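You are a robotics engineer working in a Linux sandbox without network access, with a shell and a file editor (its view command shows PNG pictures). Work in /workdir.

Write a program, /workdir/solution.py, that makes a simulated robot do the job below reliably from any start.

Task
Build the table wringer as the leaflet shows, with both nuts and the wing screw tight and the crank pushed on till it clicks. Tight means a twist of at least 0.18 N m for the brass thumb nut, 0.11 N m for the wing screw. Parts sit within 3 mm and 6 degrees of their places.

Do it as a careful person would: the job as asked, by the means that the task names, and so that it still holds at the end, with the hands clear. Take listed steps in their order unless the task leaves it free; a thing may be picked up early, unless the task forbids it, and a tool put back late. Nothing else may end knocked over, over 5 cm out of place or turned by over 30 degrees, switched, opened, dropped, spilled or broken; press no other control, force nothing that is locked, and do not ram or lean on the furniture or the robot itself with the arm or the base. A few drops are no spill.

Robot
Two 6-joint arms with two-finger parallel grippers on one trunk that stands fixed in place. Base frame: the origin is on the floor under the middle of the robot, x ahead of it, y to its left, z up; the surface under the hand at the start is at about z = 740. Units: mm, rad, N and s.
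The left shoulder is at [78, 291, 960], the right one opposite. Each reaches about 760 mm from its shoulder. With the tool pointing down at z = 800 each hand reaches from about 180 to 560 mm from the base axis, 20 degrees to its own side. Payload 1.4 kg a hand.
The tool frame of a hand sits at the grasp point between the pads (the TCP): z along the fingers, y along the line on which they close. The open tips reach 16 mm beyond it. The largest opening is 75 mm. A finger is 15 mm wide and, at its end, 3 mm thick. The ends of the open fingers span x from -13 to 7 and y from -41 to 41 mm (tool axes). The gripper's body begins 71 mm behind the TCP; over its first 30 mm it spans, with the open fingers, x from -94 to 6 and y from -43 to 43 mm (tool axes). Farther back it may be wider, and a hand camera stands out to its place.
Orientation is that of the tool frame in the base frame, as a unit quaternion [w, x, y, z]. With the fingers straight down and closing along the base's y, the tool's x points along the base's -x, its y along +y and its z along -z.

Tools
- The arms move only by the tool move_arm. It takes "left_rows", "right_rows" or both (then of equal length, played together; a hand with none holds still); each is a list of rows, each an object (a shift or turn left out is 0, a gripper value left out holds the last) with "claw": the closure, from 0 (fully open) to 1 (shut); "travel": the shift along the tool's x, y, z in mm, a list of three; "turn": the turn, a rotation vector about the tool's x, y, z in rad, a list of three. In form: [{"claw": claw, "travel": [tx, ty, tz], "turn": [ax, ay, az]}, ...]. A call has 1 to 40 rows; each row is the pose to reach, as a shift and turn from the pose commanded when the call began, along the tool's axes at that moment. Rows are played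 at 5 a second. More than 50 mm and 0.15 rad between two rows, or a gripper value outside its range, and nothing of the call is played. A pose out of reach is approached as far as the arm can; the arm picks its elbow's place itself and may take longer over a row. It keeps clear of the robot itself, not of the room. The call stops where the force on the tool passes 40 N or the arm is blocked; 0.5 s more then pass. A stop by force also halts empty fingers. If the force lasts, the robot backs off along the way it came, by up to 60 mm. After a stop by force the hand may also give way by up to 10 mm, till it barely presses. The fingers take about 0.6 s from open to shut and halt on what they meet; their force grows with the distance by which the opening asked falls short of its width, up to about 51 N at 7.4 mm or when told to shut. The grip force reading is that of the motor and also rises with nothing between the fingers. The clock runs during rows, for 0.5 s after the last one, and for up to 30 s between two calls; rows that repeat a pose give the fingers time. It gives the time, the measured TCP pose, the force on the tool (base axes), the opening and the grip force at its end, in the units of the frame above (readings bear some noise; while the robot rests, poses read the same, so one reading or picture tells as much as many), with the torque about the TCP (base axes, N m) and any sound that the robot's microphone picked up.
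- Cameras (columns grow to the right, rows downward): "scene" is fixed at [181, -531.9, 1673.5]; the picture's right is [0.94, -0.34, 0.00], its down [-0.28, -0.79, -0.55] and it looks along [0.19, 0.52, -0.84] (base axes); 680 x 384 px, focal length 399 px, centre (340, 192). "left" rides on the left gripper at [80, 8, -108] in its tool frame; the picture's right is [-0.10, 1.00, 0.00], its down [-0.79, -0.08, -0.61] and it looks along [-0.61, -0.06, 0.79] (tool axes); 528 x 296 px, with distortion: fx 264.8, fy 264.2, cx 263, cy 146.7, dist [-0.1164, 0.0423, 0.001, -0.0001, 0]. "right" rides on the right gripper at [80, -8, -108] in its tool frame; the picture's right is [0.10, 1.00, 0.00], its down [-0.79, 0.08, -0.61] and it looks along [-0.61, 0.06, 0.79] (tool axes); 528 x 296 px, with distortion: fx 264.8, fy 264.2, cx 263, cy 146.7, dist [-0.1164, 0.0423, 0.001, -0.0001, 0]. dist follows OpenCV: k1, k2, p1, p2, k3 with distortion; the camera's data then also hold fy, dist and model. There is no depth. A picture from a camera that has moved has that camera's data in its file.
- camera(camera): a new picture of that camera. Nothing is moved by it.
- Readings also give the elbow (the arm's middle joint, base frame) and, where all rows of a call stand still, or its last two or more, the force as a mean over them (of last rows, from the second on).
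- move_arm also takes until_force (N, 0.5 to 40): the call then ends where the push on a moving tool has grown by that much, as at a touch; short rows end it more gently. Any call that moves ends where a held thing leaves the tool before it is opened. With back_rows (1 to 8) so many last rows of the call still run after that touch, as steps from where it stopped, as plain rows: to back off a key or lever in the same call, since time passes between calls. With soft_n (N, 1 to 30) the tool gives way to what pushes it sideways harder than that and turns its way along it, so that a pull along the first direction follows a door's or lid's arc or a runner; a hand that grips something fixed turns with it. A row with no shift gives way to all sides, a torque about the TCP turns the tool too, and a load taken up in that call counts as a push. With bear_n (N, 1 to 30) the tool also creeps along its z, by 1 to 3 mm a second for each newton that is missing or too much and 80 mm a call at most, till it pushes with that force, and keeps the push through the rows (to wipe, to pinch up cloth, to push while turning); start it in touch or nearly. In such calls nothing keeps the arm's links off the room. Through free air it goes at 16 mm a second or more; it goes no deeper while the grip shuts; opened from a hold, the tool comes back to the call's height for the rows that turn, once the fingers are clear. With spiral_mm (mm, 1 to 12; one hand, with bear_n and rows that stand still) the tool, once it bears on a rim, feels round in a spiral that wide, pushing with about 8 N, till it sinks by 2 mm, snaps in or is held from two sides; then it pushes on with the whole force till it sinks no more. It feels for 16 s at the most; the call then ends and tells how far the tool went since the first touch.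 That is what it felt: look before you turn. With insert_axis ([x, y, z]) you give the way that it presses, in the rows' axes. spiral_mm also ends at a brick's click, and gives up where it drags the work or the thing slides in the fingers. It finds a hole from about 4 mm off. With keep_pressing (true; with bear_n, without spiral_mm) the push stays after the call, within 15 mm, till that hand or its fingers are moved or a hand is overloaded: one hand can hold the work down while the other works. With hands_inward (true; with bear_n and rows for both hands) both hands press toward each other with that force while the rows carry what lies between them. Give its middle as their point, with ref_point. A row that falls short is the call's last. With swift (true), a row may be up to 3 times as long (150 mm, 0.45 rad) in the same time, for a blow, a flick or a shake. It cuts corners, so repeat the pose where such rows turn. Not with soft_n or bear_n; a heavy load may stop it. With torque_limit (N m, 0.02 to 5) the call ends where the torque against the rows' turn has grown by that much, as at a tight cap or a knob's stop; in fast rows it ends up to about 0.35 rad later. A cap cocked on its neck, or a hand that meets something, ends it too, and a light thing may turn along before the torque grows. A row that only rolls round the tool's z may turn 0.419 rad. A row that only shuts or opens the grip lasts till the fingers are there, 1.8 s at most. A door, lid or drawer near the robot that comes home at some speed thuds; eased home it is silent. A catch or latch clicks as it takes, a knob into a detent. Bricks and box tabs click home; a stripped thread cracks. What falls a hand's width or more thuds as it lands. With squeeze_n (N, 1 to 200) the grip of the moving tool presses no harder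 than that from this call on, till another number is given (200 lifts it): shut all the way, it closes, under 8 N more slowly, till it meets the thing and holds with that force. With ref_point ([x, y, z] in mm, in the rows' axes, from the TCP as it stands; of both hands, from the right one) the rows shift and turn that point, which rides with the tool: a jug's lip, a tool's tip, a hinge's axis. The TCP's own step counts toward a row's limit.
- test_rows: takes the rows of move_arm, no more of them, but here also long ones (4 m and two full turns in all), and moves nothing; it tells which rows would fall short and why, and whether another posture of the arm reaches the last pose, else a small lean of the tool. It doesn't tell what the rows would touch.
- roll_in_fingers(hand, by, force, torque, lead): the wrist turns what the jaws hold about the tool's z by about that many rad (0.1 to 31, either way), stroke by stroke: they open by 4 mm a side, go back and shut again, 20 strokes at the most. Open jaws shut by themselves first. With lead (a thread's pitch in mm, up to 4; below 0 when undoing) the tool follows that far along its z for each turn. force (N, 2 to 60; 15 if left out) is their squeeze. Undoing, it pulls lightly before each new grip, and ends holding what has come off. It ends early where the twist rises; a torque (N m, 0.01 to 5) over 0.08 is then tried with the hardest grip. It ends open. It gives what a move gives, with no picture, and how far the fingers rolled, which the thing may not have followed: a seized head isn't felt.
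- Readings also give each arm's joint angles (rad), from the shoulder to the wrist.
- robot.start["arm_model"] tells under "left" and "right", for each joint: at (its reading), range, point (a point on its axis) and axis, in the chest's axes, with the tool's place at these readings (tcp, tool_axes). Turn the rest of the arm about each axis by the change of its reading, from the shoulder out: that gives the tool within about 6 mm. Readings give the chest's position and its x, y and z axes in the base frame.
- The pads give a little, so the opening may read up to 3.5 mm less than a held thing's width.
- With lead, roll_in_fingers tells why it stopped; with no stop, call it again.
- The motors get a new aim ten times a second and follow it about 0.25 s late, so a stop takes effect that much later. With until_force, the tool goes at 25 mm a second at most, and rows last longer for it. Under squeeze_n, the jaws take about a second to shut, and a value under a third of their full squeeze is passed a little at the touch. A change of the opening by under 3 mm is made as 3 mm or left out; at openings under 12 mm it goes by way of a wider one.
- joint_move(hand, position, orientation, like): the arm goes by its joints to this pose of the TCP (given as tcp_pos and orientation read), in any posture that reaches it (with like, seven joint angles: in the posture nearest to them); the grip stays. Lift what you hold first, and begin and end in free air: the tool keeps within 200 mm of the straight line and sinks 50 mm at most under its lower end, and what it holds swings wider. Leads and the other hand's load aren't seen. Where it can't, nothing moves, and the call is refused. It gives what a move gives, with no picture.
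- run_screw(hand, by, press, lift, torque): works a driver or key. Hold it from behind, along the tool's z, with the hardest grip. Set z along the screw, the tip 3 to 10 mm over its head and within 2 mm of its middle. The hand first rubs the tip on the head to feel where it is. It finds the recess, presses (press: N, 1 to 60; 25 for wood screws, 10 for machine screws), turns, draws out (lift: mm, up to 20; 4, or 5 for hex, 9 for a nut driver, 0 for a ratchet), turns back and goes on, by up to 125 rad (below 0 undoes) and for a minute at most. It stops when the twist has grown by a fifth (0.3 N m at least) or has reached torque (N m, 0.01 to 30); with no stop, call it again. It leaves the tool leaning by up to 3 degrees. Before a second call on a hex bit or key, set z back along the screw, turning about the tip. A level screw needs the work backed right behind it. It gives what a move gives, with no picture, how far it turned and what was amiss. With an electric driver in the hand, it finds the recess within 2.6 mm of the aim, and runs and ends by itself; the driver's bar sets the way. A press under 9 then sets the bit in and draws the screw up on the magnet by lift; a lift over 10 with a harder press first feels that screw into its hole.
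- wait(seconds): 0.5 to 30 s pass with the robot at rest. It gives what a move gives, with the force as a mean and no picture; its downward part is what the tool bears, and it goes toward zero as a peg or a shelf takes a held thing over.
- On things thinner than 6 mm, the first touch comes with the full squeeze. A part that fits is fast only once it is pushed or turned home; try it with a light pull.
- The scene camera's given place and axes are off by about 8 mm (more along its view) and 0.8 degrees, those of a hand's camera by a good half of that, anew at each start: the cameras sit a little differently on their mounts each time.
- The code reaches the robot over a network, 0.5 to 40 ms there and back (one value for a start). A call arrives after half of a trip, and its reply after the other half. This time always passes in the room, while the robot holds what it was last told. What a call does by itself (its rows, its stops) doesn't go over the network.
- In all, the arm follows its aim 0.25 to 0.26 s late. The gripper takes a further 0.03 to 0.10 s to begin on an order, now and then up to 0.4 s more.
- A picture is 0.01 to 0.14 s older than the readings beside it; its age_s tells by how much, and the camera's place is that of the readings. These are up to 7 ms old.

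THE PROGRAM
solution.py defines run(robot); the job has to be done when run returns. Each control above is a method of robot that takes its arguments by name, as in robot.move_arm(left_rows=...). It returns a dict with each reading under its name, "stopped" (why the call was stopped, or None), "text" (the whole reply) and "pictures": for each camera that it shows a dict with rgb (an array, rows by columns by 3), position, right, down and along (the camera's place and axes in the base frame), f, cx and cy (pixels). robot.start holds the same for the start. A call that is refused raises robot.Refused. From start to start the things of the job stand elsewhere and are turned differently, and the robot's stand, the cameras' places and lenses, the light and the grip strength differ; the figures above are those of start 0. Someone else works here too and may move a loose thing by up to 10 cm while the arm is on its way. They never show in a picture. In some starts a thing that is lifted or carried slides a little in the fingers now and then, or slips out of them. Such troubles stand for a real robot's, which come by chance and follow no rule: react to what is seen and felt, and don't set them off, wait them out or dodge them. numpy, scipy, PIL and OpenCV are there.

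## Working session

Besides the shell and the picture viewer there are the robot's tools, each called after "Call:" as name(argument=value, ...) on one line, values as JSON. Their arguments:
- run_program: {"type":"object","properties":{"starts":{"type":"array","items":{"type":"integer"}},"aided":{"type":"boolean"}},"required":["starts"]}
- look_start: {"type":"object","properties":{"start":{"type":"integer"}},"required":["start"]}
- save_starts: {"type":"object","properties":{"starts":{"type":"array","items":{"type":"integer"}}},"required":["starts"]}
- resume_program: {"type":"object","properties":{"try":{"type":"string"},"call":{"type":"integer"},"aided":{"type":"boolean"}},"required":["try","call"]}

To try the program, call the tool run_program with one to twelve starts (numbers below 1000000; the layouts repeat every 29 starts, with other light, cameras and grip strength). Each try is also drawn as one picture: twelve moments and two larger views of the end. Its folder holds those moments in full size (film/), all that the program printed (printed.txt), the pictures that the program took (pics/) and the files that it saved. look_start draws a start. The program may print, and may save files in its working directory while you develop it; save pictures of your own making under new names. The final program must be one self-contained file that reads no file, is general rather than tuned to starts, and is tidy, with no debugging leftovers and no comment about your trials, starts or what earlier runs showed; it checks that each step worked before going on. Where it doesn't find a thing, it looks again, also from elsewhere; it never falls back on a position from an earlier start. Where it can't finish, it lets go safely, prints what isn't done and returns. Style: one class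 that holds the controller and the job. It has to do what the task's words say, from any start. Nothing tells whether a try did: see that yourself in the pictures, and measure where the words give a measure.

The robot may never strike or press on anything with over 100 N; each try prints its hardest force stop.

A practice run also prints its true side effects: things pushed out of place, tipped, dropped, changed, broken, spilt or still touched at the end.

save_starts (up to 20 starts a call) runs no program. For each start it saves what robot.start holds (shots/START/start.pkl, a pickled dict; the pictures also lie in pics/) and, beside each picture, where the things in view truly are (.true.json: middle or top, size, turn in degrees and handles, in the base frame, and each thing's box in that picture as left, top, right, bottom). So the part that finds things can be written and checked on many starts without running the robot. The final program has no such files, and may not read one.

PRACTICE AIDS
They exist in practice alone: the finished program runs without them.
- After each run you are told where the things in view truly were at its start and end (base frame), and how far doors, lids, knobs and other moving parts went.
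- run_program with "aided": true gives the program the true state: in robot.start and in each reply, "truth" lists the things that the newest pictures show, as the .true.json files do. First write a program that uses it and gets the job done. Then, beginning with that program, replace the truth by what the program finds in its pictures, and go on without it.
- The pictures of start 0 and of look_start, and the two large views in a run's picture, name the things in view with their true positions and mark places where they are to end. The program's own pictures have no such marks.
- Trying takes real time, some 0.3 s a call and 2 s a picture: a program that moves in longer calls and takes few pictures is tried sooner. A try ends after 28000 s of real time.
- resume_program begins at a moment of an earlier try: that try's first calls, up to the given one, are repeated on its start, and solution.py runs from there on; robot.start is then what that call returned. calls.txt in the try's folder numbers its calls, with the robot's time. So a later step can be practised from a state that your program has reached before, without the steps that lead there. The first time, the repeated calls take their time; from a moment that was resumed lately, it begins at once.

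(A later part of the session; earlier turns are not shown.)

```bash
cd /workdir; grep -h "out of reach" runs/03[5-8]*/log.txt | cut -c1-420 | head -40; cat src/g_filter.py | sed -n 1,45p; cat src/k_survey.py | sed -n 1,226p
```

```text
690 1096s SETBACK the place of the collar is out of reach
690 1096s SETBACK the place of the collar is out of reach
690 1096s SETBACK the place of the collar is out of reach
690 1096s SETBACK the place of the collar is out of reach
690 1096s SETBACK the place of the collar is out of reach
    raise Setback(f"the place of the {thing.kind} is out of reach")
<run_path>.Setback: the place of the collar is out of reach
477 757s   > move_arm | right hand out of reach, approached as far as the arm can: row 1 (row 1: the arm is stretched; short by 3.0 mm and 0.0 rad)
484 769s   > move_arm | right hand out of reach, approached as far as the arm can: row 9 (row 9: the arm is stretched; short by 4.0 mm and 0.0 rad)
719 1138s   > move_arm | left hand out of reach, approached as far as the arm can: row 1 (row 1: the arm can't take that pose from this posture; short by 0.0 mm and 0.052 rad)
419 680s   > move_arm | left hand out of reach, approached as far as the arm can: row 1 (row 1: the arm can't take that pose from this posture; short by 0.0 mm and 0.087 rad) head pan, tilt: [0.068, 1.026]
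712 1068s   > move_arm | right hand out of reach, approached as far as the arm can: row 9 (row 9: joint 4 at its end (1 is at the shoulder); short by 3.0 mm and 0.07 rad) head pan, tilt: [0.068, 1.026]
721 1082s   > move_arm | right hand out of reach, approached as far as the arm can: row 1 (row 1: joint 4 at its end (1 is at the shoulder); short by 0.0 mm and 0.052 rad) head pan, tilt: [0.068, 1.026]
746 1136s   > move_arm | right hand out of reach, approached as far as the arm can: row 1 (row 1: the arm can't take that pose from this posture; short by 0.0 mm and 0.052 rad) head pan, tilt: [0.068, 1.026]
789 1230s   > move_arm | right hand out of reach, approached as far as the arm can: row 1 (row 1: the arm can't take that pose from this posture; short by 0.0 mm and 0.052 rad) head pan, tilt: [0.068, 1.026]
200 397s   > move_arm | right hand out of reach, approached as far as the arm can: row 26 (row 26: the arm would meet the robot's body; short by 25.0 mm and 0.035 rad) stops so far: 1, the hardest at 40 N
203 400s   > move_arm | right hand out of reach, approached as far as the arm can: row 2 (row 2: the arm would meet the robot's body; short by 3.0 mm and 0.0 rad) stops so far: 1, the hardest at 40 N
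212 409s   > move_arm | right hand out of reach, approached as far as the arm can: row 1 (row 1: the arm would meet the robot's body; short by 3.0 mm and 0.0 rad) stops so far: 1, the hardest at 40 N
213 410s   > move_arm | right hand out of reach, approached as far as the arm can: row 2 (row 2: the arm would meet the robot's body; short by 3.0 mm and 0.0 rad) stops so far: 1, the hardest at 40 N
220 419s   > move_arm | right hand out of reach, approached as far as the arm can: row 4 (row 4: the arm would meet the robot's body; short by 11.0 mm and 0.0 rad) stops so far: 1, the hardest at 40 N
221 420s   > move_arm | right hand out of reach, approached as far as the arm can: row 2 (row 2: the arm would meet the robot's body; short by 5.0 mm and 0.0 rad) stops so far: 1, the hardest at 40 N
226 425s   > move_arm | right hand out of reach, approached as far as the arm can: row 1 (row 1: the arm would meet the robot's body; short by 5.0 mm and 0.0 rad) stops so far: 1, the hardest at 40 N
229 428s   > move_arm | right hand out of reach, approached as far as the arm can: row 1 (row 1: the arm would meet the robot's body; short by 9.0 mm and 0.0 rad) stops so far: 1, the hardest at 40 N
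230 429s   > move_arm | right hand out of reach, approached as far as the arm can: row 3 (row 3: the arm would meet the robot's body; short by 5.0 mm and 0.0 rad) stops so far: 1, the hardest at 40 N
232 431s   > move_arm | right hand out of reach, approached as far as the arm can: row 1 (row 1: the arm would meet the robot's body; short by 3.0 mm and 0.0 rad) stops so far: 1, the hardest at 40 N
238 438s   > move_arm | right hand out of reach, approached as far as the arm can: row 4 (row 4: the arm would meet the robot's body; short by 7.0 mm and 0.0 rad) stops so far: 1, the hardest at 40 N
239 439s   > move_arm | right hand out of reach, approached as far as the arm can: row 2 (row 2: the arm would meet the robot's body; short by 4.0 mm and 0.0 rad) stops so far: 1, the hardest at 40 N
672 1064s   > move_arm | left hand out of reach, approached as far as the arm can: row 21 (row 21: joint 4 at its end (1 is at the shoulder); short by 4.0 mm and 0.105 rad)
680 1075s   > move_arm | left hand out of reach, approached as far as the arm can: row 2 (row 2: joint 4 at its end (1 is at the shoulder); short by 2.0 mm and 0.122 rad)
838 1411s   > move_arm | right hand out of reach, approached as far as the arm can: row 15 (row 15: joint 4 at its end (1 is at the shoulder); short by 2.0 mm and 0.105 rad)
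924 1598s   > move_arm | right hand out of reach, approached as far as the arm can: row 1 (row 1: the arm can't take that pose from this posture; short by 0.0 mm and 0.052 rad)
925 1600s   > move_arm | right hand out of reach, approached as far as the arm can: row 5 (row 5: joint 4 at its end (1 is at the shoulder); short by 8.0 mm and 0.0 rad)
755 1261s   > move_arm | left hand out of reach, approached as far as the arm can: row 8 (row 8: joint 4 at its end (1 is at the shoulder); short by 12.0 mm and 0.0 rad)
763 1276s   > move_arm | left hand out of reach, approached as far as the arm can: row 1 (row 1: joint 4 at its end (1 is at the shoulder); short by 2.0 mm and 0.14 rad)
926 1619s   > move_arm | left hand out of reach, approached as far as the arm can: row 2 (row 2: joint 4 at its end (1 is at the shoulder); short by 8.0 mm and 0.0 rad)
1025 1838s   > move_arm | left hand out of reach, approached as far as the arm can: row 14 (row 14: joint 4 at its end (1 is at the shoulder); short by 3.0 mm and 0.052 rad)
1032 1852s   > move_arm | left hand out of reach, approached as far as the arm can: row 29 (row 29: joint 4 at its end (1 is at the shoulder); short by 3.0 mm and 0.105 rad)
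1033 1853s   > move_arm | left hand out of reach, approached as far as the arm can: row 1 (row 1: joint 4 at its end (1 is at the shoulder); short by 3.0 mm and 0.07 rad)
1097 1999s   > move_arm | left hand out of reach, approached as far as the arm can: row 2 (row 2: joint 4 at its end (1 is at the shoulder); short by 9.0 mm and 0.0 rad)
class Wringer:
    """The controller of both arms, and the job."""

    def __init__(self, robot):
        self.robot, self.reply = robot, robot.start
        count = len(ARM_SPREAD)
        self.cov = np.diag(np.tile(ARM_SPREAD ** 2, 2))
        self.arm_slot = {"left": slice(0, count), "right": slice(count, 2 * count)}
        self.errors = {hand: ARM_USUAL.copy() for hand in HANDS}
        self.seen_at = {hand: np.zeros(6) for hand in HANDS}
        self.order = {hand: self.reading(hand) for hand in HANDS}
        self.opening = dict.fromkeys(HANDS, OPEN)
        self.load, self.mishaps = dict.fromkeys(HANDS), {hand: [] for hand in HANDS}
        self.mount, self.given, self.lens = {}, {}, {}
        self.things, self.frame, self.table, self.clicked = [], None, None, False
        self.random = np.random.default_rng(0)

    # -- what is known: the errors of the arms and the places of the things --------------------

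    def add_thing(self, kind, pose, spread=(8.0, 0.1)):
        thing = thing_at(kind, pose)
        thing.slot = len(self.cov)
        self.cov = np.pad(self.cov, (0, 3))
        self.things.append(thing)
        self.doubt(thing, *spread)
        return thing

    def doubt(self, thing, mm, rad):
        """Keeps the thing's pose as a guess that is only this good."""
        slot = slice(thing.slot, thing.slot + 3)
        self.cov[slot] = self.cov[:, slot] = 0
        self.cov[slot, slot] = np.diag([mm ** 2, mm ** 2, rad ** 2])

    def follows(self, things):
        """How the filter's state changes when these things shift and turn with the frame."""
        G = np.zeros((len(self.cov), 3))
        for thing in things:
            x, y = (thing.pose - self.frame.pose)[:2, 3]
            G[thing.slot:thing.slot + 3] = (1, 0, -y), (0, 1, x), (0, 0, 1)
        return G

    def loosen(self, thing, mm, rad):
        """Allows for a thing having moved a little; the frame takes its parts along."""
        if thing is self.frame:
            G = self.follows([t for t in self.things if t.seat or t is thing])
    # -- looking round --------------------------------------------------------------------------

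    def learn_cameras(self):
        """Finds how each camera sits on its hand, from pictures of the fingers."""
        rows = {}
        for hand in HANDS:
            goal = pointing(hand, *VIEWS[0])
            steps = untwist(inv(self.order[hand]) @ between(self.order[hand], goal, 12))
            rows[hand + "_rows"] = [{"travel": v[:3].tolist(), "turn": v[3:].tolist()} for v in steps]
            self.order[hand] = goal
        self.call("move_arm", **rows)
        shots = {hand: [] for hand in HANDS}
        for opening in (50, 25, 5):
            rows = [{"claw": 1 - opening / OPEN}] * 2
            self.call("move_arm", left_rows=rows, right_rows=rows)
            for hand in HANDS:
                pic = picture(self.robot.camera(camera=hand)["pictures"][hand])
                shots[hand].append((pic, self.width(hand), inv(self.reading(hand)) @ pic.given))
                self.opening[hand] = opening
        for hand in HANDS:
            given = np.array([shot[2] for shot in shots[hand]])
            self.given[hand] = given[0] @ twist(np.median(untwist(inv(given[0]) @ given), 0))
            self.mount[hand] = fit_mount(hand, [shot[:2] for shot in shots[hand]])[0]
            self.lens[hand] = shots[hand][0][0]

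    def survey(self):
        """Finds the frame and all the other things."""
        pics = []
        for aside in (0, -45):
            for hand in HANDS:
                for x, y, *rest in VIEWS:
                    self.go(hand, pointing(hand, x, y + aside, *rest))
                    pics.append(self.look(hand))
                self.go(hand, PARKED[hand])
            if self.find_frame(pics):
                break
        else:
            raise Setback("the frame is not to be seen")
        self.find_leaflet(pics)
        self.collect(pics)
        self.comb(np.exp(-((CELLS[:, 1] - self.frame.pose[1, 3] + 100) / 520) ** 4), pics, 14)
        self.table = np.array([self.table_edge(pics, side * DEG) for side in (90, 180, 270)])

    def table_edge(self, pics, side):
        """The first straight step in colour beyond the things on one side, as a plane."""
        corners = np.concatenate([apply(t.pose, t.model.corners) for t in self.things])
        turns = spin("z", side + np.arange(-4, 5) * DEG)
        local = apply(inv(turns), corners[corners[:, 0] < 650])
        out = local[..., 0].max(1)[:, None] + np.arange(-16, 320, 4)
        lengthwise = np.linspace(local[4, :, 1].min(), local[4, :, 1].max(), 16)
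        points = np.stack(np.broadcast_arrays(out[..., None], lengthwise, TABLE), -1)
        steps = []
        for pic in pics:
            seen = apply(inv(self.eye(pic)) @ turns[:, None], points)
            tone = np.log(sample(pic.rgb, project(pic, seen)) + 8)
            tone[~in_view(pic, seen)] = np.nan
            steps.append(tone[:, 4:] - tone[:, :-4])
        steps = np.ma.masked_invalid(np.concatenate(steps, 2))
        size = np.ma.median(abs(steps).max(-1), 2).filled(0) * (steps.count(2)[..., 0] > 8)
        first = np.argmax(size.max(0) > 0.22)
        size = (size * (size > 0.22))[:, first:first + 14]
        k, far = np.unravel_index(size.argmax(), size.shape)
        return np.r_[turns[k, :2, 0], 12 - out[k, first + far + 2]]

    def find_frame(self, pics):
        """Takes in the frame; tells whether the pictures show it."""
        model, found = SHAPES["frame"], []
        for pic in pics:
            for pose in self.guesses(pic, self.free_pixels(pic), "frame", np.eye(4), []):
                fit = fit_edges(pic, model, inv(self.eye(pic)) @ pose,
                                np.diag([225] * 3 + [0.0025, 0.0025, 0.01]), reaches=(8, 5, 3, 2.5))
                found.append(((fit.share - 0.7) * fit.count, pose, pic))
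        found = sorted((f for f in found if f[0] > 0), key=lambda f: -f[0])
        if not found:
            return False
        self.frame = self.add_thing("frame", found[0][1], (25, 0.12))
        left = list({id(pic): pic for pic in [f[2] for f in found] + pics}.values())
        for rounds in range(2):
            left = [pic for pic in left if not self.locate(pic, self.frame, 0.65).good]
            self.face(self.frame, pics)
        return True

    def find_leaflet(self, pics):
        """The leaflet leans behind the things, facing the robot; its white face gives it away."""
        x, y = grid(np.arange(540, 900, 10), np.arange(-450, 560, 14))
        up, across = grid(np.r_[-0.12, -0.05, 0.03:1:0.13, 1.08], np.r_[-250, -224, -200:201:40, 224, 250])
        signs = np.where((abs(up - 0.5) < 0.5) & (abs(across) < 211), 1, -1)
        poses, votes = flat(x, y, 0), 0
        for pic in pics:
            white = self.free_pixels(pic) * ((pic.odds["paper"] > 0.3) - np.float32(0.25))
            seen = apply(inv(self.eye(pic)) @ poses, np.c_[150 * up, across, 5 + 260 * up])
            votes += (sample(white, project(pic, seen)) * in_view(pic, seen)) @ signs
        leaflet = self.add_thing("leaflet", poses[votes.argmax()], (10, 0.05))
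        for pic in pics:
            self.measure(pic, leaflet, least=0.6)

    def face(self, thing, pics):
        """Turns a thing end for end if the pictures agree better with that."""
        poses, votes = thing.pose @ HALF_TURNS, np.zeros(2)
        for pic, k in product(pics, (0, 1)):
            fit = fit_edges(pic, thing.model, inv(self.eye(pic)) @ poses[k],
                            np.diag([1] * 3 + [1e-4] * 3), self.occluders(pic, thing), reaches=(2.5,))
            if fit.count:
                telling = abs(distance(thing.model, apply(HALF_TURNS[1], fit.edges.points))) > 2
                votes[k] += (fit.edges.found - 0.5) @ (fit.edges.weights * telling)
        thing.pose, thing.unsure = poses[votes.argmax()], np.ptp(votes) < 12

    def tell_ends(self, roller):
        """Takes more pictures till it is plain at which end of a roller its long shaft is."""
        ends, pics = apply(roller.pose, [(126, 0, 0), (-126, 0, 0)]), []
        while roller.unsure and len(pics) < 4:
            pics.append(self.look_at(ends))
            self.anchor(pics[-1])
            self.locate(pics[-1], roller)
            self.face(roller, pics)
        roller.unsure = False

    def missing(self, group):
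        counts = {kind: count - sum(t.kind == kind and not t.lost for t in self.things)
                  for kind, count in group.items()}
        return {kind: count for kind, count in counts.items() if count > 0}

    def collect(self, pics):
        """Takes in those of the missing things that these pictures show."""
        for thorough, group in product((False, True) if len(pics) > 1 else (True,), GROUPS):
            wanted = self.missing(group)
            for kind, pose in self.find(wanted, pics, thorough) if wanted else ():
                thing = next((t for t in self.things if t.kind == kind and t.lost), None)
                thing = thing or self.add_thing(kind, pose)
                thing.pose, thing.lost, thing.seat = pose, False, None
                self.doubt(thing, 6, 0.08)
                for pic in pics:
                    self.locate(pic, thing, 0.7)
                if kind == "wooden roller":
                    self.face(thing, pics)
        rollers = [t for t in self.things if "roller" in t.kind]
        if len(rollers) == 2 and not self.all_of("cradle"):
            x, y, _ = (rollers[0].pose[:3, 3] + rollers[1].pose[:3, 3]) / 2
            cradle = self.add_thing("cradle", flat(x, y, yaw_of(rollers[0].pose)), (4, 0.03))
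            for pic in pics:
                self.locate(pic, cradle, 0.6)
            for roller in rollers:
                x, y, z = apply(inv(cradle.pose), roller.pose[:3, 3])
                turn = np.pi * (abs(yaw_of(inv(cradle.pose) @ roller.pose)) > 1.5)
                roller.pose = cradle.pose @ shift(x, 41 * np.sign(y), z) @ spin("z", turn)
                self.doubt(roller, 2, 0.02)

    def all_of(self, kind):
        return [thing for thing in self.things if thing.kind == kind]

    def sight(self, hand, eyes, points, exact=True):
        """How closely cameras at these poses see each of some points; 0 where it is hidden."""
        lens = self.lens[hand]
        lens.hidden = hand_mask(lens, self.mount[hand], self.opening[hand])
        seen = apply(inv(eyes), points)
        inner = (abs(project(lens, seen) - lens.centre) < lens.centre - 22).all(-1)
        steep = np.clip((eyes[:, 2:3, 3] - points[:, 2]) / norm(seen) / 0.7, 0.2, 1)
        near = (np.minimum(260 / norm(seen), 1.3) * steep) ** 2 * (in_view(lens, seen) & inner)
        for eye, row in zip(eyes, near) if exact else ():
            for thing in self.things:
                if not (thing.hand or thing.lost) and thing.model.radius > 60 and row.any():
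                    back, shown = inv(thing.pose), np.flatnonzero(row)
                    start = apply(back, eye[:3, 3])
                    rays = apply(back, points[shown]) - start
                    row[shown] *= (1 - cast(thing.model, start, rays)[0]) * norm(rays) < 3
        return near

    def viewpoint(self, points, weights, hands=HANDS):
        """The hand and the pose from which some points are seen best."""
        best, count = (0, None, None), 500
        for hand in hands:
            targets = points[self.random.choice(len(points), count, p=weights / weights.sum())]
            yaw, tilt, lean, away = self.random.uniform((-2, -0.3, -0.4, 190), (2, 0.9, 0.4, 380),
                                                        (count, 4)).T
            heading = np.arctan2(*(targets - shoulder(hand))[:, 1::-1].T)
            turns = (spin("z", heading) @ spin("y", -tilt) @ spin("x", lean) @ spin("z", yaw) @ DOWN)
            line = self.mount[hand][:3, 3] + np.outer(away, (-0.42, 0, 0.91))
            tools = shift(targets) @ turns @ shift(-line)
            tools = tools[self.reach(hand, tools) > 0.12]
            effort = 1 + norm(tools[:, :3, 3] - self.tool(hand)[:3, 3]) / 1500
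            merit = self.sight(hand, tools @ self.mount[hand], points, False) @ weights / effort
            order = np.argsort(-merit)[:60]
            if len(order):
                order = order[self.clearance(hand, tools[order], self.opening[hand], alone=True) > 25][:16]
            for k in order:
                merit = self.sight(hand, tools[[k]] @ self.mount[hand], points)[0] @ weights / effort[k]
                best = max(best, (merit, hand, tools[k]), key=lambda b: b[0])
        return best[1:]

    def look_at(self, points):
        """Takes a picture of some points from a good place."""
        hand, tool = self.viewpoint(points, np.ones(len(points)))
        if hand is None:
            raise Setback("no camera can be brought to where it is needed")
        self.travel(hand, tool, 5)
        return self.look(hand)

    def comb(self, weights, pics, tries):
        """Takes more pictures of the likely cells of the table till no part is missing."""
        def discount(pic):
            weights[:] *= np.exp(-2.5 * self.sight(pic.hand, self.eye(pic)[None], CELLS)[0])

        weights *= self.gaps(CELLS[None])[0] > 8
        for pic in pics:
            discount(pic)
        for _ in range(tries):
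            if not any(map(self.missing, GROUPS)):
                return
            hand, tool = self.viewpoint(CELLS, weights)
            if hand:
                with suppress(Setback):
                    self.travel(hand, tool, 5)
                pics = pics[-16:] + [self.look(hand)]
                self.anchor(pics[-1])
                self.collect(pics[-1:])
                discount(pics[-1])

    def anchor(self, pic):
        """Corrects the arm's errors by the frame and its beam; tells whether either shows."""
        marks = [self.frame] + [thing for thing in self.all_of("beam") if thing.seat]
        fits = [self.locate(pic, thing, 0.6) for thing in marks]
        if not any(fit.good for fit in fits) and sum(fit.count for fit in fits) > 60:
            self.shake(pic.hand, 0.6 * DEG)
            fits = [self.locate(pic, thing, 0.65) for thing in marks]
        return any(fit.good for fit in fits)
```

```bash
cd /workdir; for r in runs/038_* runs/036_* runs/037_*; do awk '/INSTALL spring/{p=1} /INSTALL beam/{p=0} p&&/creep|FEEL|GAUGE/' $r/log.txt | cut -c1-200; echo; done 2>/dev/null; sed -n 1,117p src/e_parts.py | grep -n -i -A12 "screw\|spring" | head -70
```

```text
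510 821s   creep to 25.0 True 0.4,1.5,41.6 -1.3,-1.0,33.6 0.1,0.1,32.5 0.4,0.1,29.4 0.9,0.3,27.4 0.8,-0.1,24.3 F [0.3, -0.5, 2.5]
519 829s   creep to 0.0 True -0.3,0.2,14.6 -0.4,0.0,4.4 1.0,0.5,3.1 1.9,0.4,2.0 1.8,0.7,1.2 1.6,1.0,0.6 F [1.6, 1.1, 10.3]
520 830s   creep to -1.0 True 1.6,1.0,0.6 1.1,-0.7,-0.0 F [-1.2, 0.0, 11.4]
523 833s   GAUGE 523 spring [-1.3  0.5 -0.7] 0.86/77 [-0.2 -0.1  0. ]

519 878s   creep to 25.0 True -0.2,0.2,41.9 0.3,0.2,33.1 -0.1,-0.3,31.5 0.1,-0.0,28.7 -0.2,-0.3,26.2 -0.0,-0.4,24.9 F [2.1, 1.5, 1.9]
527 885s   creep to 0.0 True 0.7,0.1,15.7 -1.0,0.2,9.2 -0.1,0.2,6.5 -0.3,0.1,3.9 -0.6,0.0,2.0 -2.1,-0.1,0.2 F [0.8, -0.2, 5.9]
528 886s   creep to -1.0 True -2.1,-0.1,0.2 -1.8,-0.3,-0.2 F [4.0, 4.5, 9.5]
531 889s   GAUGE 531 spring [-1.4 -0.7  1.9] 0.98/86 [   0.1   -0.1 -180. ]

659 1145s   creep to 25.0 True 1.0,-0.7,42.6 -0.2,-0.1,34.6 -0.0,-0.3,32.9 -0.5,-0.0,29.6 -0.1,-0.0,27.1 0.4,0.2,24.9 F [0.1, 0.4, 1.3]
667 1152s   creep to 0.0 True 0.0,0.4,15.4 -0.0,0.4,8.5 -0.4,0.1,5.2 0.2,0.1,3.4 -0.3,0.4,1.1 -0.2,0.3,0.6 F [1.1, 0.1, 8.7]
669 1154s   creep to -1.0 True -0.2,0.3,0.6 0.1,0.4,0.2 0.1,0.5,-0.3 F [0.9, -0.6, 19.8]
672 1157s   GAUGE 672 spring [-1.4  1.1 -1.8] 0.98/73 [-0.1 -0.1 -0.4]

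450 718s   creep to 26.0 True -0.4,0.4,40.9 0.2,-0.1,33.7 -0.2,0.3,32.0 0.1,0.8,30.1 0.5,0.3,27.1 0.4,0.5,25.5 F [-0.6, 0.4, 1.4]
457 725s   creep to 1.0 True 0.5,0.0,15.2 -0.2,0.1,10.0 -0.2,-0.1,6.9 0.3,0.3,5.2 -0.3,-0.1,2.5 -0.2,-0.5,0.9 F [0.8, 0.1, 1.9]
458 726s   creep to -1.0 True -0.2,-0.5,0.9 -0.3,-0.7,-0.7 F [2.6, -0.4, 7.1]
461 730s   GAUGE 461 spring [-0.1  0.3 -0.2] 0.97/98 [  0.    0.2 180. ]


465 722s   creep to 26.0 True -0.7,-0.4,40.3 0.0,-0.4,35.0 0.2,0.1,33.7 0.5,-0.9,30.7 0.2,0.3,28.9 0.5,0.2,26.5 F [-0.5, -0.2, 2.0]
472 728s   creep to 1.0 True -0.1,0.6,14.9 -0.5,0.6,9.3 -0.3,-0.6,5.8 -0.2,-0.8,3.3 0.0,-0.5,2.8 -0.2,-0.6,1.1 F [-1.7, 1.7, 2.4]
474 730s   creep to -1.0 True -0.2,-0.6,1.1 -0.4,-0.7,0.4 0.0,-0.6,-0.1 F [-0.5, 1.5, 10.2]
477 733s   GAUGE 477 spring [-1.2  1.1  2. ] 0.97/110 [ -0.3   0.4 179.8]

453 679s   creep to 26.0 True -0.8,0.9,33.3 0.3,1.4,33.2 0.9,-0.5,31.7 0.1,-0.3,28.2 0.5,0.1,25.5 F [5.6, 6.3, 1.8]
460 685s   creep to 1.0 True -0.3,-0.8,13.9 -0.5,-0.4,9.4 -0.3,0.2,7.3 0.2,-0.1,5.6 0.9,0.1,3.8 1.3,-0.2,1.5 F [5.0, 5.3, 2.7]
462 687s   creep to -1.0 True 1.3,-0.2,1.5 2.3,-0.2,0.3 1.4,-0.6,-0.4 F [6.2, 5.8, 4.7]
465 691s   GAUGE 465 spring [ 0.2  0.2 -3.5] 0.97/103 [-0.1 -0.1  0. ]

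573 889s   creep to 26.0 True 1.3,0.6,42.9 -0.1,0.0,35.3 -0.5,0.2,31.5 -0.7,0.4,29.1 -0.4,0.4,27.5 -0.5,0.3,25.6 F [1.7, 0.7, 0.8]
580 896s   creep to 1.0 True 0.0,-0.0,15.2 0.1,-0.2,10.5 0.3,-0.4,7.8 -0.4,0.4,5.3 -0.5,0.3,3.4 -0.1,-0.2,1.4 F [-0.5, -0.4, 3.7]
582 898s   creep to -1.0 False -0.1,-0.2,1.4 0.0,-0.0,0.7 -0.1,-0.1,0.2 F [2.7, 2.5, 14.1]
585 900s   GAUGE 585 spring [1.5 0.2 3. ] 0.94/162 [-0.1 -0.   0. ]


502 810s   creep to 26.0 True 1.5,-0.1,41.2 0.1,0.9,38.6 -0.5,-0.0,35.3 0.4,0.0,31.9 0.8,-0.8,29.1 0.9,-0.8,26.0 F [1.9, -0.5, -0.2]
509 817s   creep to 1.0 True 0.4,0.9,17.2 -0.3,0.5,12.4 0.5,0.1,9.7 -0.2,0.3,6.8 -0.3,0.5,5.1 0.2,0.1,1.9 F [3.0, -2.2, 2.0]
511 819s   creep to -1.0 True 0.2,0.1,1.9 0.4,0.0,0.4 0.7,0.2,-0.1 F [-3.1, 1.6, 4.5]
514 822s   GAUGE 514 spring [ 0.3 -0.4  1.3] 0.98/135 [ 0.1 -0.2 -0.1]



3:# part is in the middle of its underside; that of a roller, crank or screw is on its axis.
4-
5-SIGNS = (1, -1)
6-STUDS = ((100.0, -16.5), (-100.0, 16.5))
7-PIN_X, PIN_Y = 60.0, 57.6
8-
9-
10-def frame_shape():
11-    pieces = [box(-124.6, 115, -69.3, 69.3, 1, 12, "green"),
12-              prism([(-24, 12), (24, 12), (14, 97.7), (-14, 97.7)], "x", -123, -119.4, "red")]
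13-    for stud in STUDS:
14-        pieces += [rod(stud, "z", 173, 213.5, 3.7, "steel"),
15-                   rod(stud, "z", 213.5, 217.5, 3.7, "steel", 2.2)]
--
53:def spring_shape():
54-    bow = ((0, 20.6), (20, 19.2), (45, 13.6), (80, 8.3), (117.8, 8.3))
55-    pieces = [box(s * 115.3, s * 117.8, -6, 6, 0, 5.8, "blue") for s in SIGNS]
56-    pieces += [prism([(s * a, b), (s * c, d), (s * c, d - 2.5), (s * a, b - 2.5)], "y", -6, 6, "blue")
57-               for s in SIGNS for (a, b), (c, d) in zip(bow, bow[1:])]
58-    return solid(pieces)
59-
60-
61:def screw_shape():
62-    wing = [box(-23.9, 23.9, -2.3, 2.3, 44.13, 59.57, "black"),
63-            box(-23.9, 23.9, -5.57, 5.57, 47.4, 56.3, "black")]
64-    wing += [rod((s * 2.3, z), "x", -22.9, 22.9, 3.3, "black") for s in SIGNS for z in (47.4, 56.3)]
65-    return solid(wing + [rod((0, 0), "z", 40.3, 57.5, 7.8, "black"), rod((0, 0), "z", 2, 40.3, 3.85, "steel"),
66-                         rod((0, 0), "z", 0, 2, 2.3, "steel", 3.85)], 1.5, rocking=5 * DEG)
67-
68-
69-def crank_shape():
70-    return solid([rod((0, 0), "x", 0, 21.4, 11.7, "red"), rod((0, 0), "x", -0.02, 0.01, 6.9, "hole"),
71-                  box(12.1, 18.7, 9, 65.4, -7.4, 7.4, "red"),
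72-                  rod((60, 0), "x", 18.7, 25.7, 5, "beech", 12), rod((60, 0), "x", 25.7, 66, 12, "beech"),
73-                  rod((60, 0), "x", 66, 69, 12, "beech", 10.5)], 2)
--
83:    "spring": spring_shape(),
84-    "beam": solid([box(-114, 114, -27, 27, 0, 16, "red"), rod((0, 0), "z", 16, 20.1, 10.4, "brass"),
85-                   hole((0, 0), 20.1, 4.45)] + [hole(stud, 16, 4.45) for stud in STUDS]),
86-    "collar": solid([rod((0, 0), "z", 0, 12, 9.5, "steel"), hole((0, 0), 12, 4.3)], 1.5),
87-    "nut": solid([rod((0, 0), "z", 5.2, 17, 13.35, "brass"), hole((0, 0), 17, 4.15)], 1.5),
88:    "screw": screw_shape(),
89-    "board": solid([box(-80, 80, -25, 25, 0, 12, "wood")]
90-                   + [hole((s * PIN_X, 0), 12, 4.7) for s in SIGNS]),
91-    "guide": solid([rod((0, 0), "z", 0, 22, 10.1, "yellow"), hole((0, 0), 22, 4.4)], 1.5),
92-    "crank": crank_shape(),
93-    "holder": solid([box(-21.7, 21.7, -21.7, 21.7, 0, 37.5, "wood"), hole((0, 0), 37.5, 4.85)], 2),
94-    "cradle": solid([box(-82, 82, -72, 72, 0, 8, "wood")]
95-                    + [box(-75, 75, s * y - 3, s * y + 3, 8, 15, "wood")
96-                       for s in SIGNS for y in (21, 61)], 4),
97-    "leaflet": solid([prism([(0, 5), (150, 265), (152, 264), (2, 4)], "y", -211, 211, "paper")], 8),
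98-}
99-# How a thing lies on the table, where it does not stand on its origin; on what else it may lie.
100-LYING = {"wooden roller": shift(0, 0, 22), "top roller": shift(0, 0, 22), "crank": shift(0, 0, 11.9),
101:         "screw": shift(0, 40, 7.8) @ spin("x", 90 * DEG)}
102-SUPPORTS = {"wooden roller": ("cradle", 8), "top roller": ("cradle", 8), "board": ("holder", 37.5)}
103-# Into how many like sectors a turn about the vertical divides; 0 for round things.
104:FOLDS = {"frame": 1, "wooden roller": 1, "screw": 1, "crank": 1, "leaflet": 1, "holder": 4,
105-         "collar": 0, "nut": 0, "guide": 0}
106-
107-
108-@lru_cache(None)
109-def skin(kind, step=9):
110-    """Points spread evenly over a thing."""
111-    model = SHAPES[kind]
112-    step = min(model.radius / 3, step)
113-    points = np.stack(grid(*(np.linspace(a, b, int((b - a) / step) + 2)
114-                             for a, b in zip(model.low, model.high))), 1)
115-    return points[abs(distance(model, points) + step / 6) < step / 2]
116-
```

```bash
cd /workdir; awk '/INSTALL screw/{p=1} /INSTALL board/{p=0} p' runs/038_start111/log.txt | cut -c1-190 | grep -v meas | head -80; ls start0 start0/pics; ls shots | head -3
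```

```text
925 1600s INSTALL screw [  0.   0. 162.]
925 1600s PLAN screw right cost 4.9 tilt -70 lean 0 at [ 0.   2.8 52.5] [ 400.7 -268.1  747.8] -> [ 365.8 -465.1  747.8] cpu 1.6
925 1600s PLAN screw right cost 6.8 tilt -50 lean 0 at [ 0.   2.3 53.4] [ 365.8 -465.1  747.8] -> [413.2  86.4 902. ] cpu 1.6
932 1611s   appr calls 3 miss [ 2.9  1.  -1.3] F [4.9, 2.6, -1.6]
933 1612s   shut 49.6 [3.7, 3.3, -0.3]
935 1615s   load 935 screw share 0.86 n 94 w 49.3 [-1.1 -0.3  0.1] [-1.3  1.3  0.4]
937 1620s   load 937 screw share 0.75 n 95 w 49.3 [-1.1 -0.4  0.1] [-0.9  1.3  0.7]
942 1626s PLAN screw right cost 6.4 tilt -50 lean 0 at [ 0.   2.3 53.4] [ 374.  -467.3  747.8] -> [413.2  86.4 902. ] cpu 0.4
949 1635s   appr calls 3 miss [ 1.4  0.  -0.7] F [1.1, -1.9, -0.1]
950 1636s   shut 49.3 [1.2, -0.4, -0.2]
952 1639s   load 952 screw share 0.88 n 104 w 49.3 [-0.6  0.5 -0.2] [ 2.8  0.4 -2.3]
954 1644s   load 954 screw share 0.93 n 105 w 49.3 [-0.6  0.5 -0. ] [ 2.5 -0.3 -2.4]
958 1648s   load 958 screw share 0.96 n 104 w 49.3 [-0.5  0.5 -0.3] [ 2.8  0.7 -2.1]
964 1654s   creep to 25.1 True -0.1,1.3,41.9 -0.6,-0.4,37.1 0.1,-0.4,34.7 -0.2,0.1,30.5 0.1,-0.2,28.8 0.1,0.2,25.0 F [4.6, 1.4, 1.9]
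969 1659s   creep to 11.0 False 0.3,-0.2,18.8 -0.2,-0.5,15.4 0.6,-0.6,13.6 1.0,1.7,12.7 0.8,1.3,12.5 F [4.0, 0.2, 3.8]
972 1662s   GAUGE 972 screw [ 0.9 -1.  12.9] 0.93/100 [ -0.8  -0.3 150.1]
976 1673s   GAUGE 976 screw [-0.4 -1.2  9.2] 0.86/123 [  1.3   0.1 149.7]
978 1676s   appr calls 2 miss [ 0.7 -1.  -0.6] F [-3.0, 1.2, -2.9]
981 1680s     end of stroke tq 0.08 F [-0.7, -0.4, -0.1] 49.3
985 1690s     end of stroke tq 0.08 F [-6.9, 4.3, -0.2] 14.8
989 1700s     end of stroke tq 0.08 F [-12.7, 6.9, -2.1] 49.6
993 1710s     end of stroke tq 0.05 F [8.3, -6.1, 7.1] 14.8
995 1711s   GAUGE 995 screw [ 0.6 -1.8  8.8] 0.79/125 [   0.5   -0.7 -124.7]
998 1716s     end of stroke tq 0.1 F [-4.1, 1.4, 0.2] 14.8
1002 1724s     end of stroke tq 0.02 F [7.8, -4.3, 5.9] 49.3
1006 1734s     end of stroke tq 0.08 F [0.3, 0.0, 1.0] 14.8
1010 1743s     end of stroke tq 0.08 F [9.0, -4.9, 5.0] 49.9
1014 1753s     end of stroke tq 0.07 F [8.1, -3.8, 6.5] 15.1
1016 1754s   GAUGE 1016 screw [ 0.6 -0.3  7.6] 0.71/131 [   0.3    0.2 -123.1]
1019 1759s     end of stroke tq 0.08 F [1.3, -1.1, 3.2] 14.8
1023 1767s     end of stroke tq 0.1 F [-5.0, 4.2, 0.1] 49.6
1027 1778s     end of stroke tq 0.08 F [7.4, -3.1, 4.5] 14.8
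1031 1786s     end of stroke tq 0.05 F [7.3, -3.4, 5.0] 49.9
1035 1796s     end of stroke tq 0.12 F [7.7, -3.0, 7.2] 15.1
1037 1798s   GAUGE 1037 screw [-0.6 -1.6  5. ] 0.71/125 [  -0.2    0.1 -123. ]
1040 1802s     end of stroke tq 0.08 F [7.5, -4.3, 6.1] 14.8
1044 1811s     end of stroke tq 0.08 F [2.7, -0.7, 3.8] 49.6
1048 1821s     end of stroke tq 0.06 F [2.7, 0.6, 3.0] 15.1
1052 1830s     end of stroke tq 0.09 F [9.8, -4.1, 4.7] 49.9
1056 1840s     end of stroke tq 0.08 F [9.1, -3.0, 5.6] 15.1
1058 1841s   GAUGE 1058 screw [ 1.2 -0.7  5.3] 0.74/133 [   0.7   -0.4 -123. ]
1061 1846s     end of stroke tq 0.08 F [6.1, -3.3, 3.0] 14.8
1065 1855s     end of stroke tq 0.09 F [-3.8, 4.4, 0.2] 49.6
1069 1864s     end of stroke tq 0.1 F [-7.1, 7.0, -1.9] 14.8
1073 1873s     end of stroke tq 0.07 F [-8.0, 6.6, -0.6] 49.9
1077 1883s     end of stroke tq 0.06 F [7.8, -4.7, 3.2] 15.1
1079 1884s   GAUGE 1079 screw [ 1.3 -0.7  4.6] 0.78/133 [   0.9   -0.5 -122.6]
1082 1890s     end of stroke tq 0.1 F [7.4, -3.9, 2.9] 14.8
1086 1898s     end of stroke tq 0.05 F [5.7, -3.0, 2.3] 49.6
1090 1908s     end of stroke tq 0.07 F [-0.2, 0.5, 0.3] 15.1
1094 1917s     end of stroke tq 0.14 F [-5.0, 3.6, 0.0] 49.9
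1098 1927s     end of stroke tq 0.07 F [9.0, -3.3, 5.0] 14.8
1100 1928s   GAUGE 1100 screw [ 1.4 -0.7  2.8] 0.78/132 [   0.9   -0.4 -122. ]
1103 1933s     end of stroke tq 0.1 F [3.4, -2.5, 1.6] 14.8
1110 1945s     end of stroke tq 0.29 F [-2.3, 1.0, 0.4] 49.6
1112 1947s CK screw cpu 130
start0:
pics

start0/pics:
000_left.json
000_left.png
000_right.json
000_right.png
000_scene.json
000_scene.png
0
1
10
```

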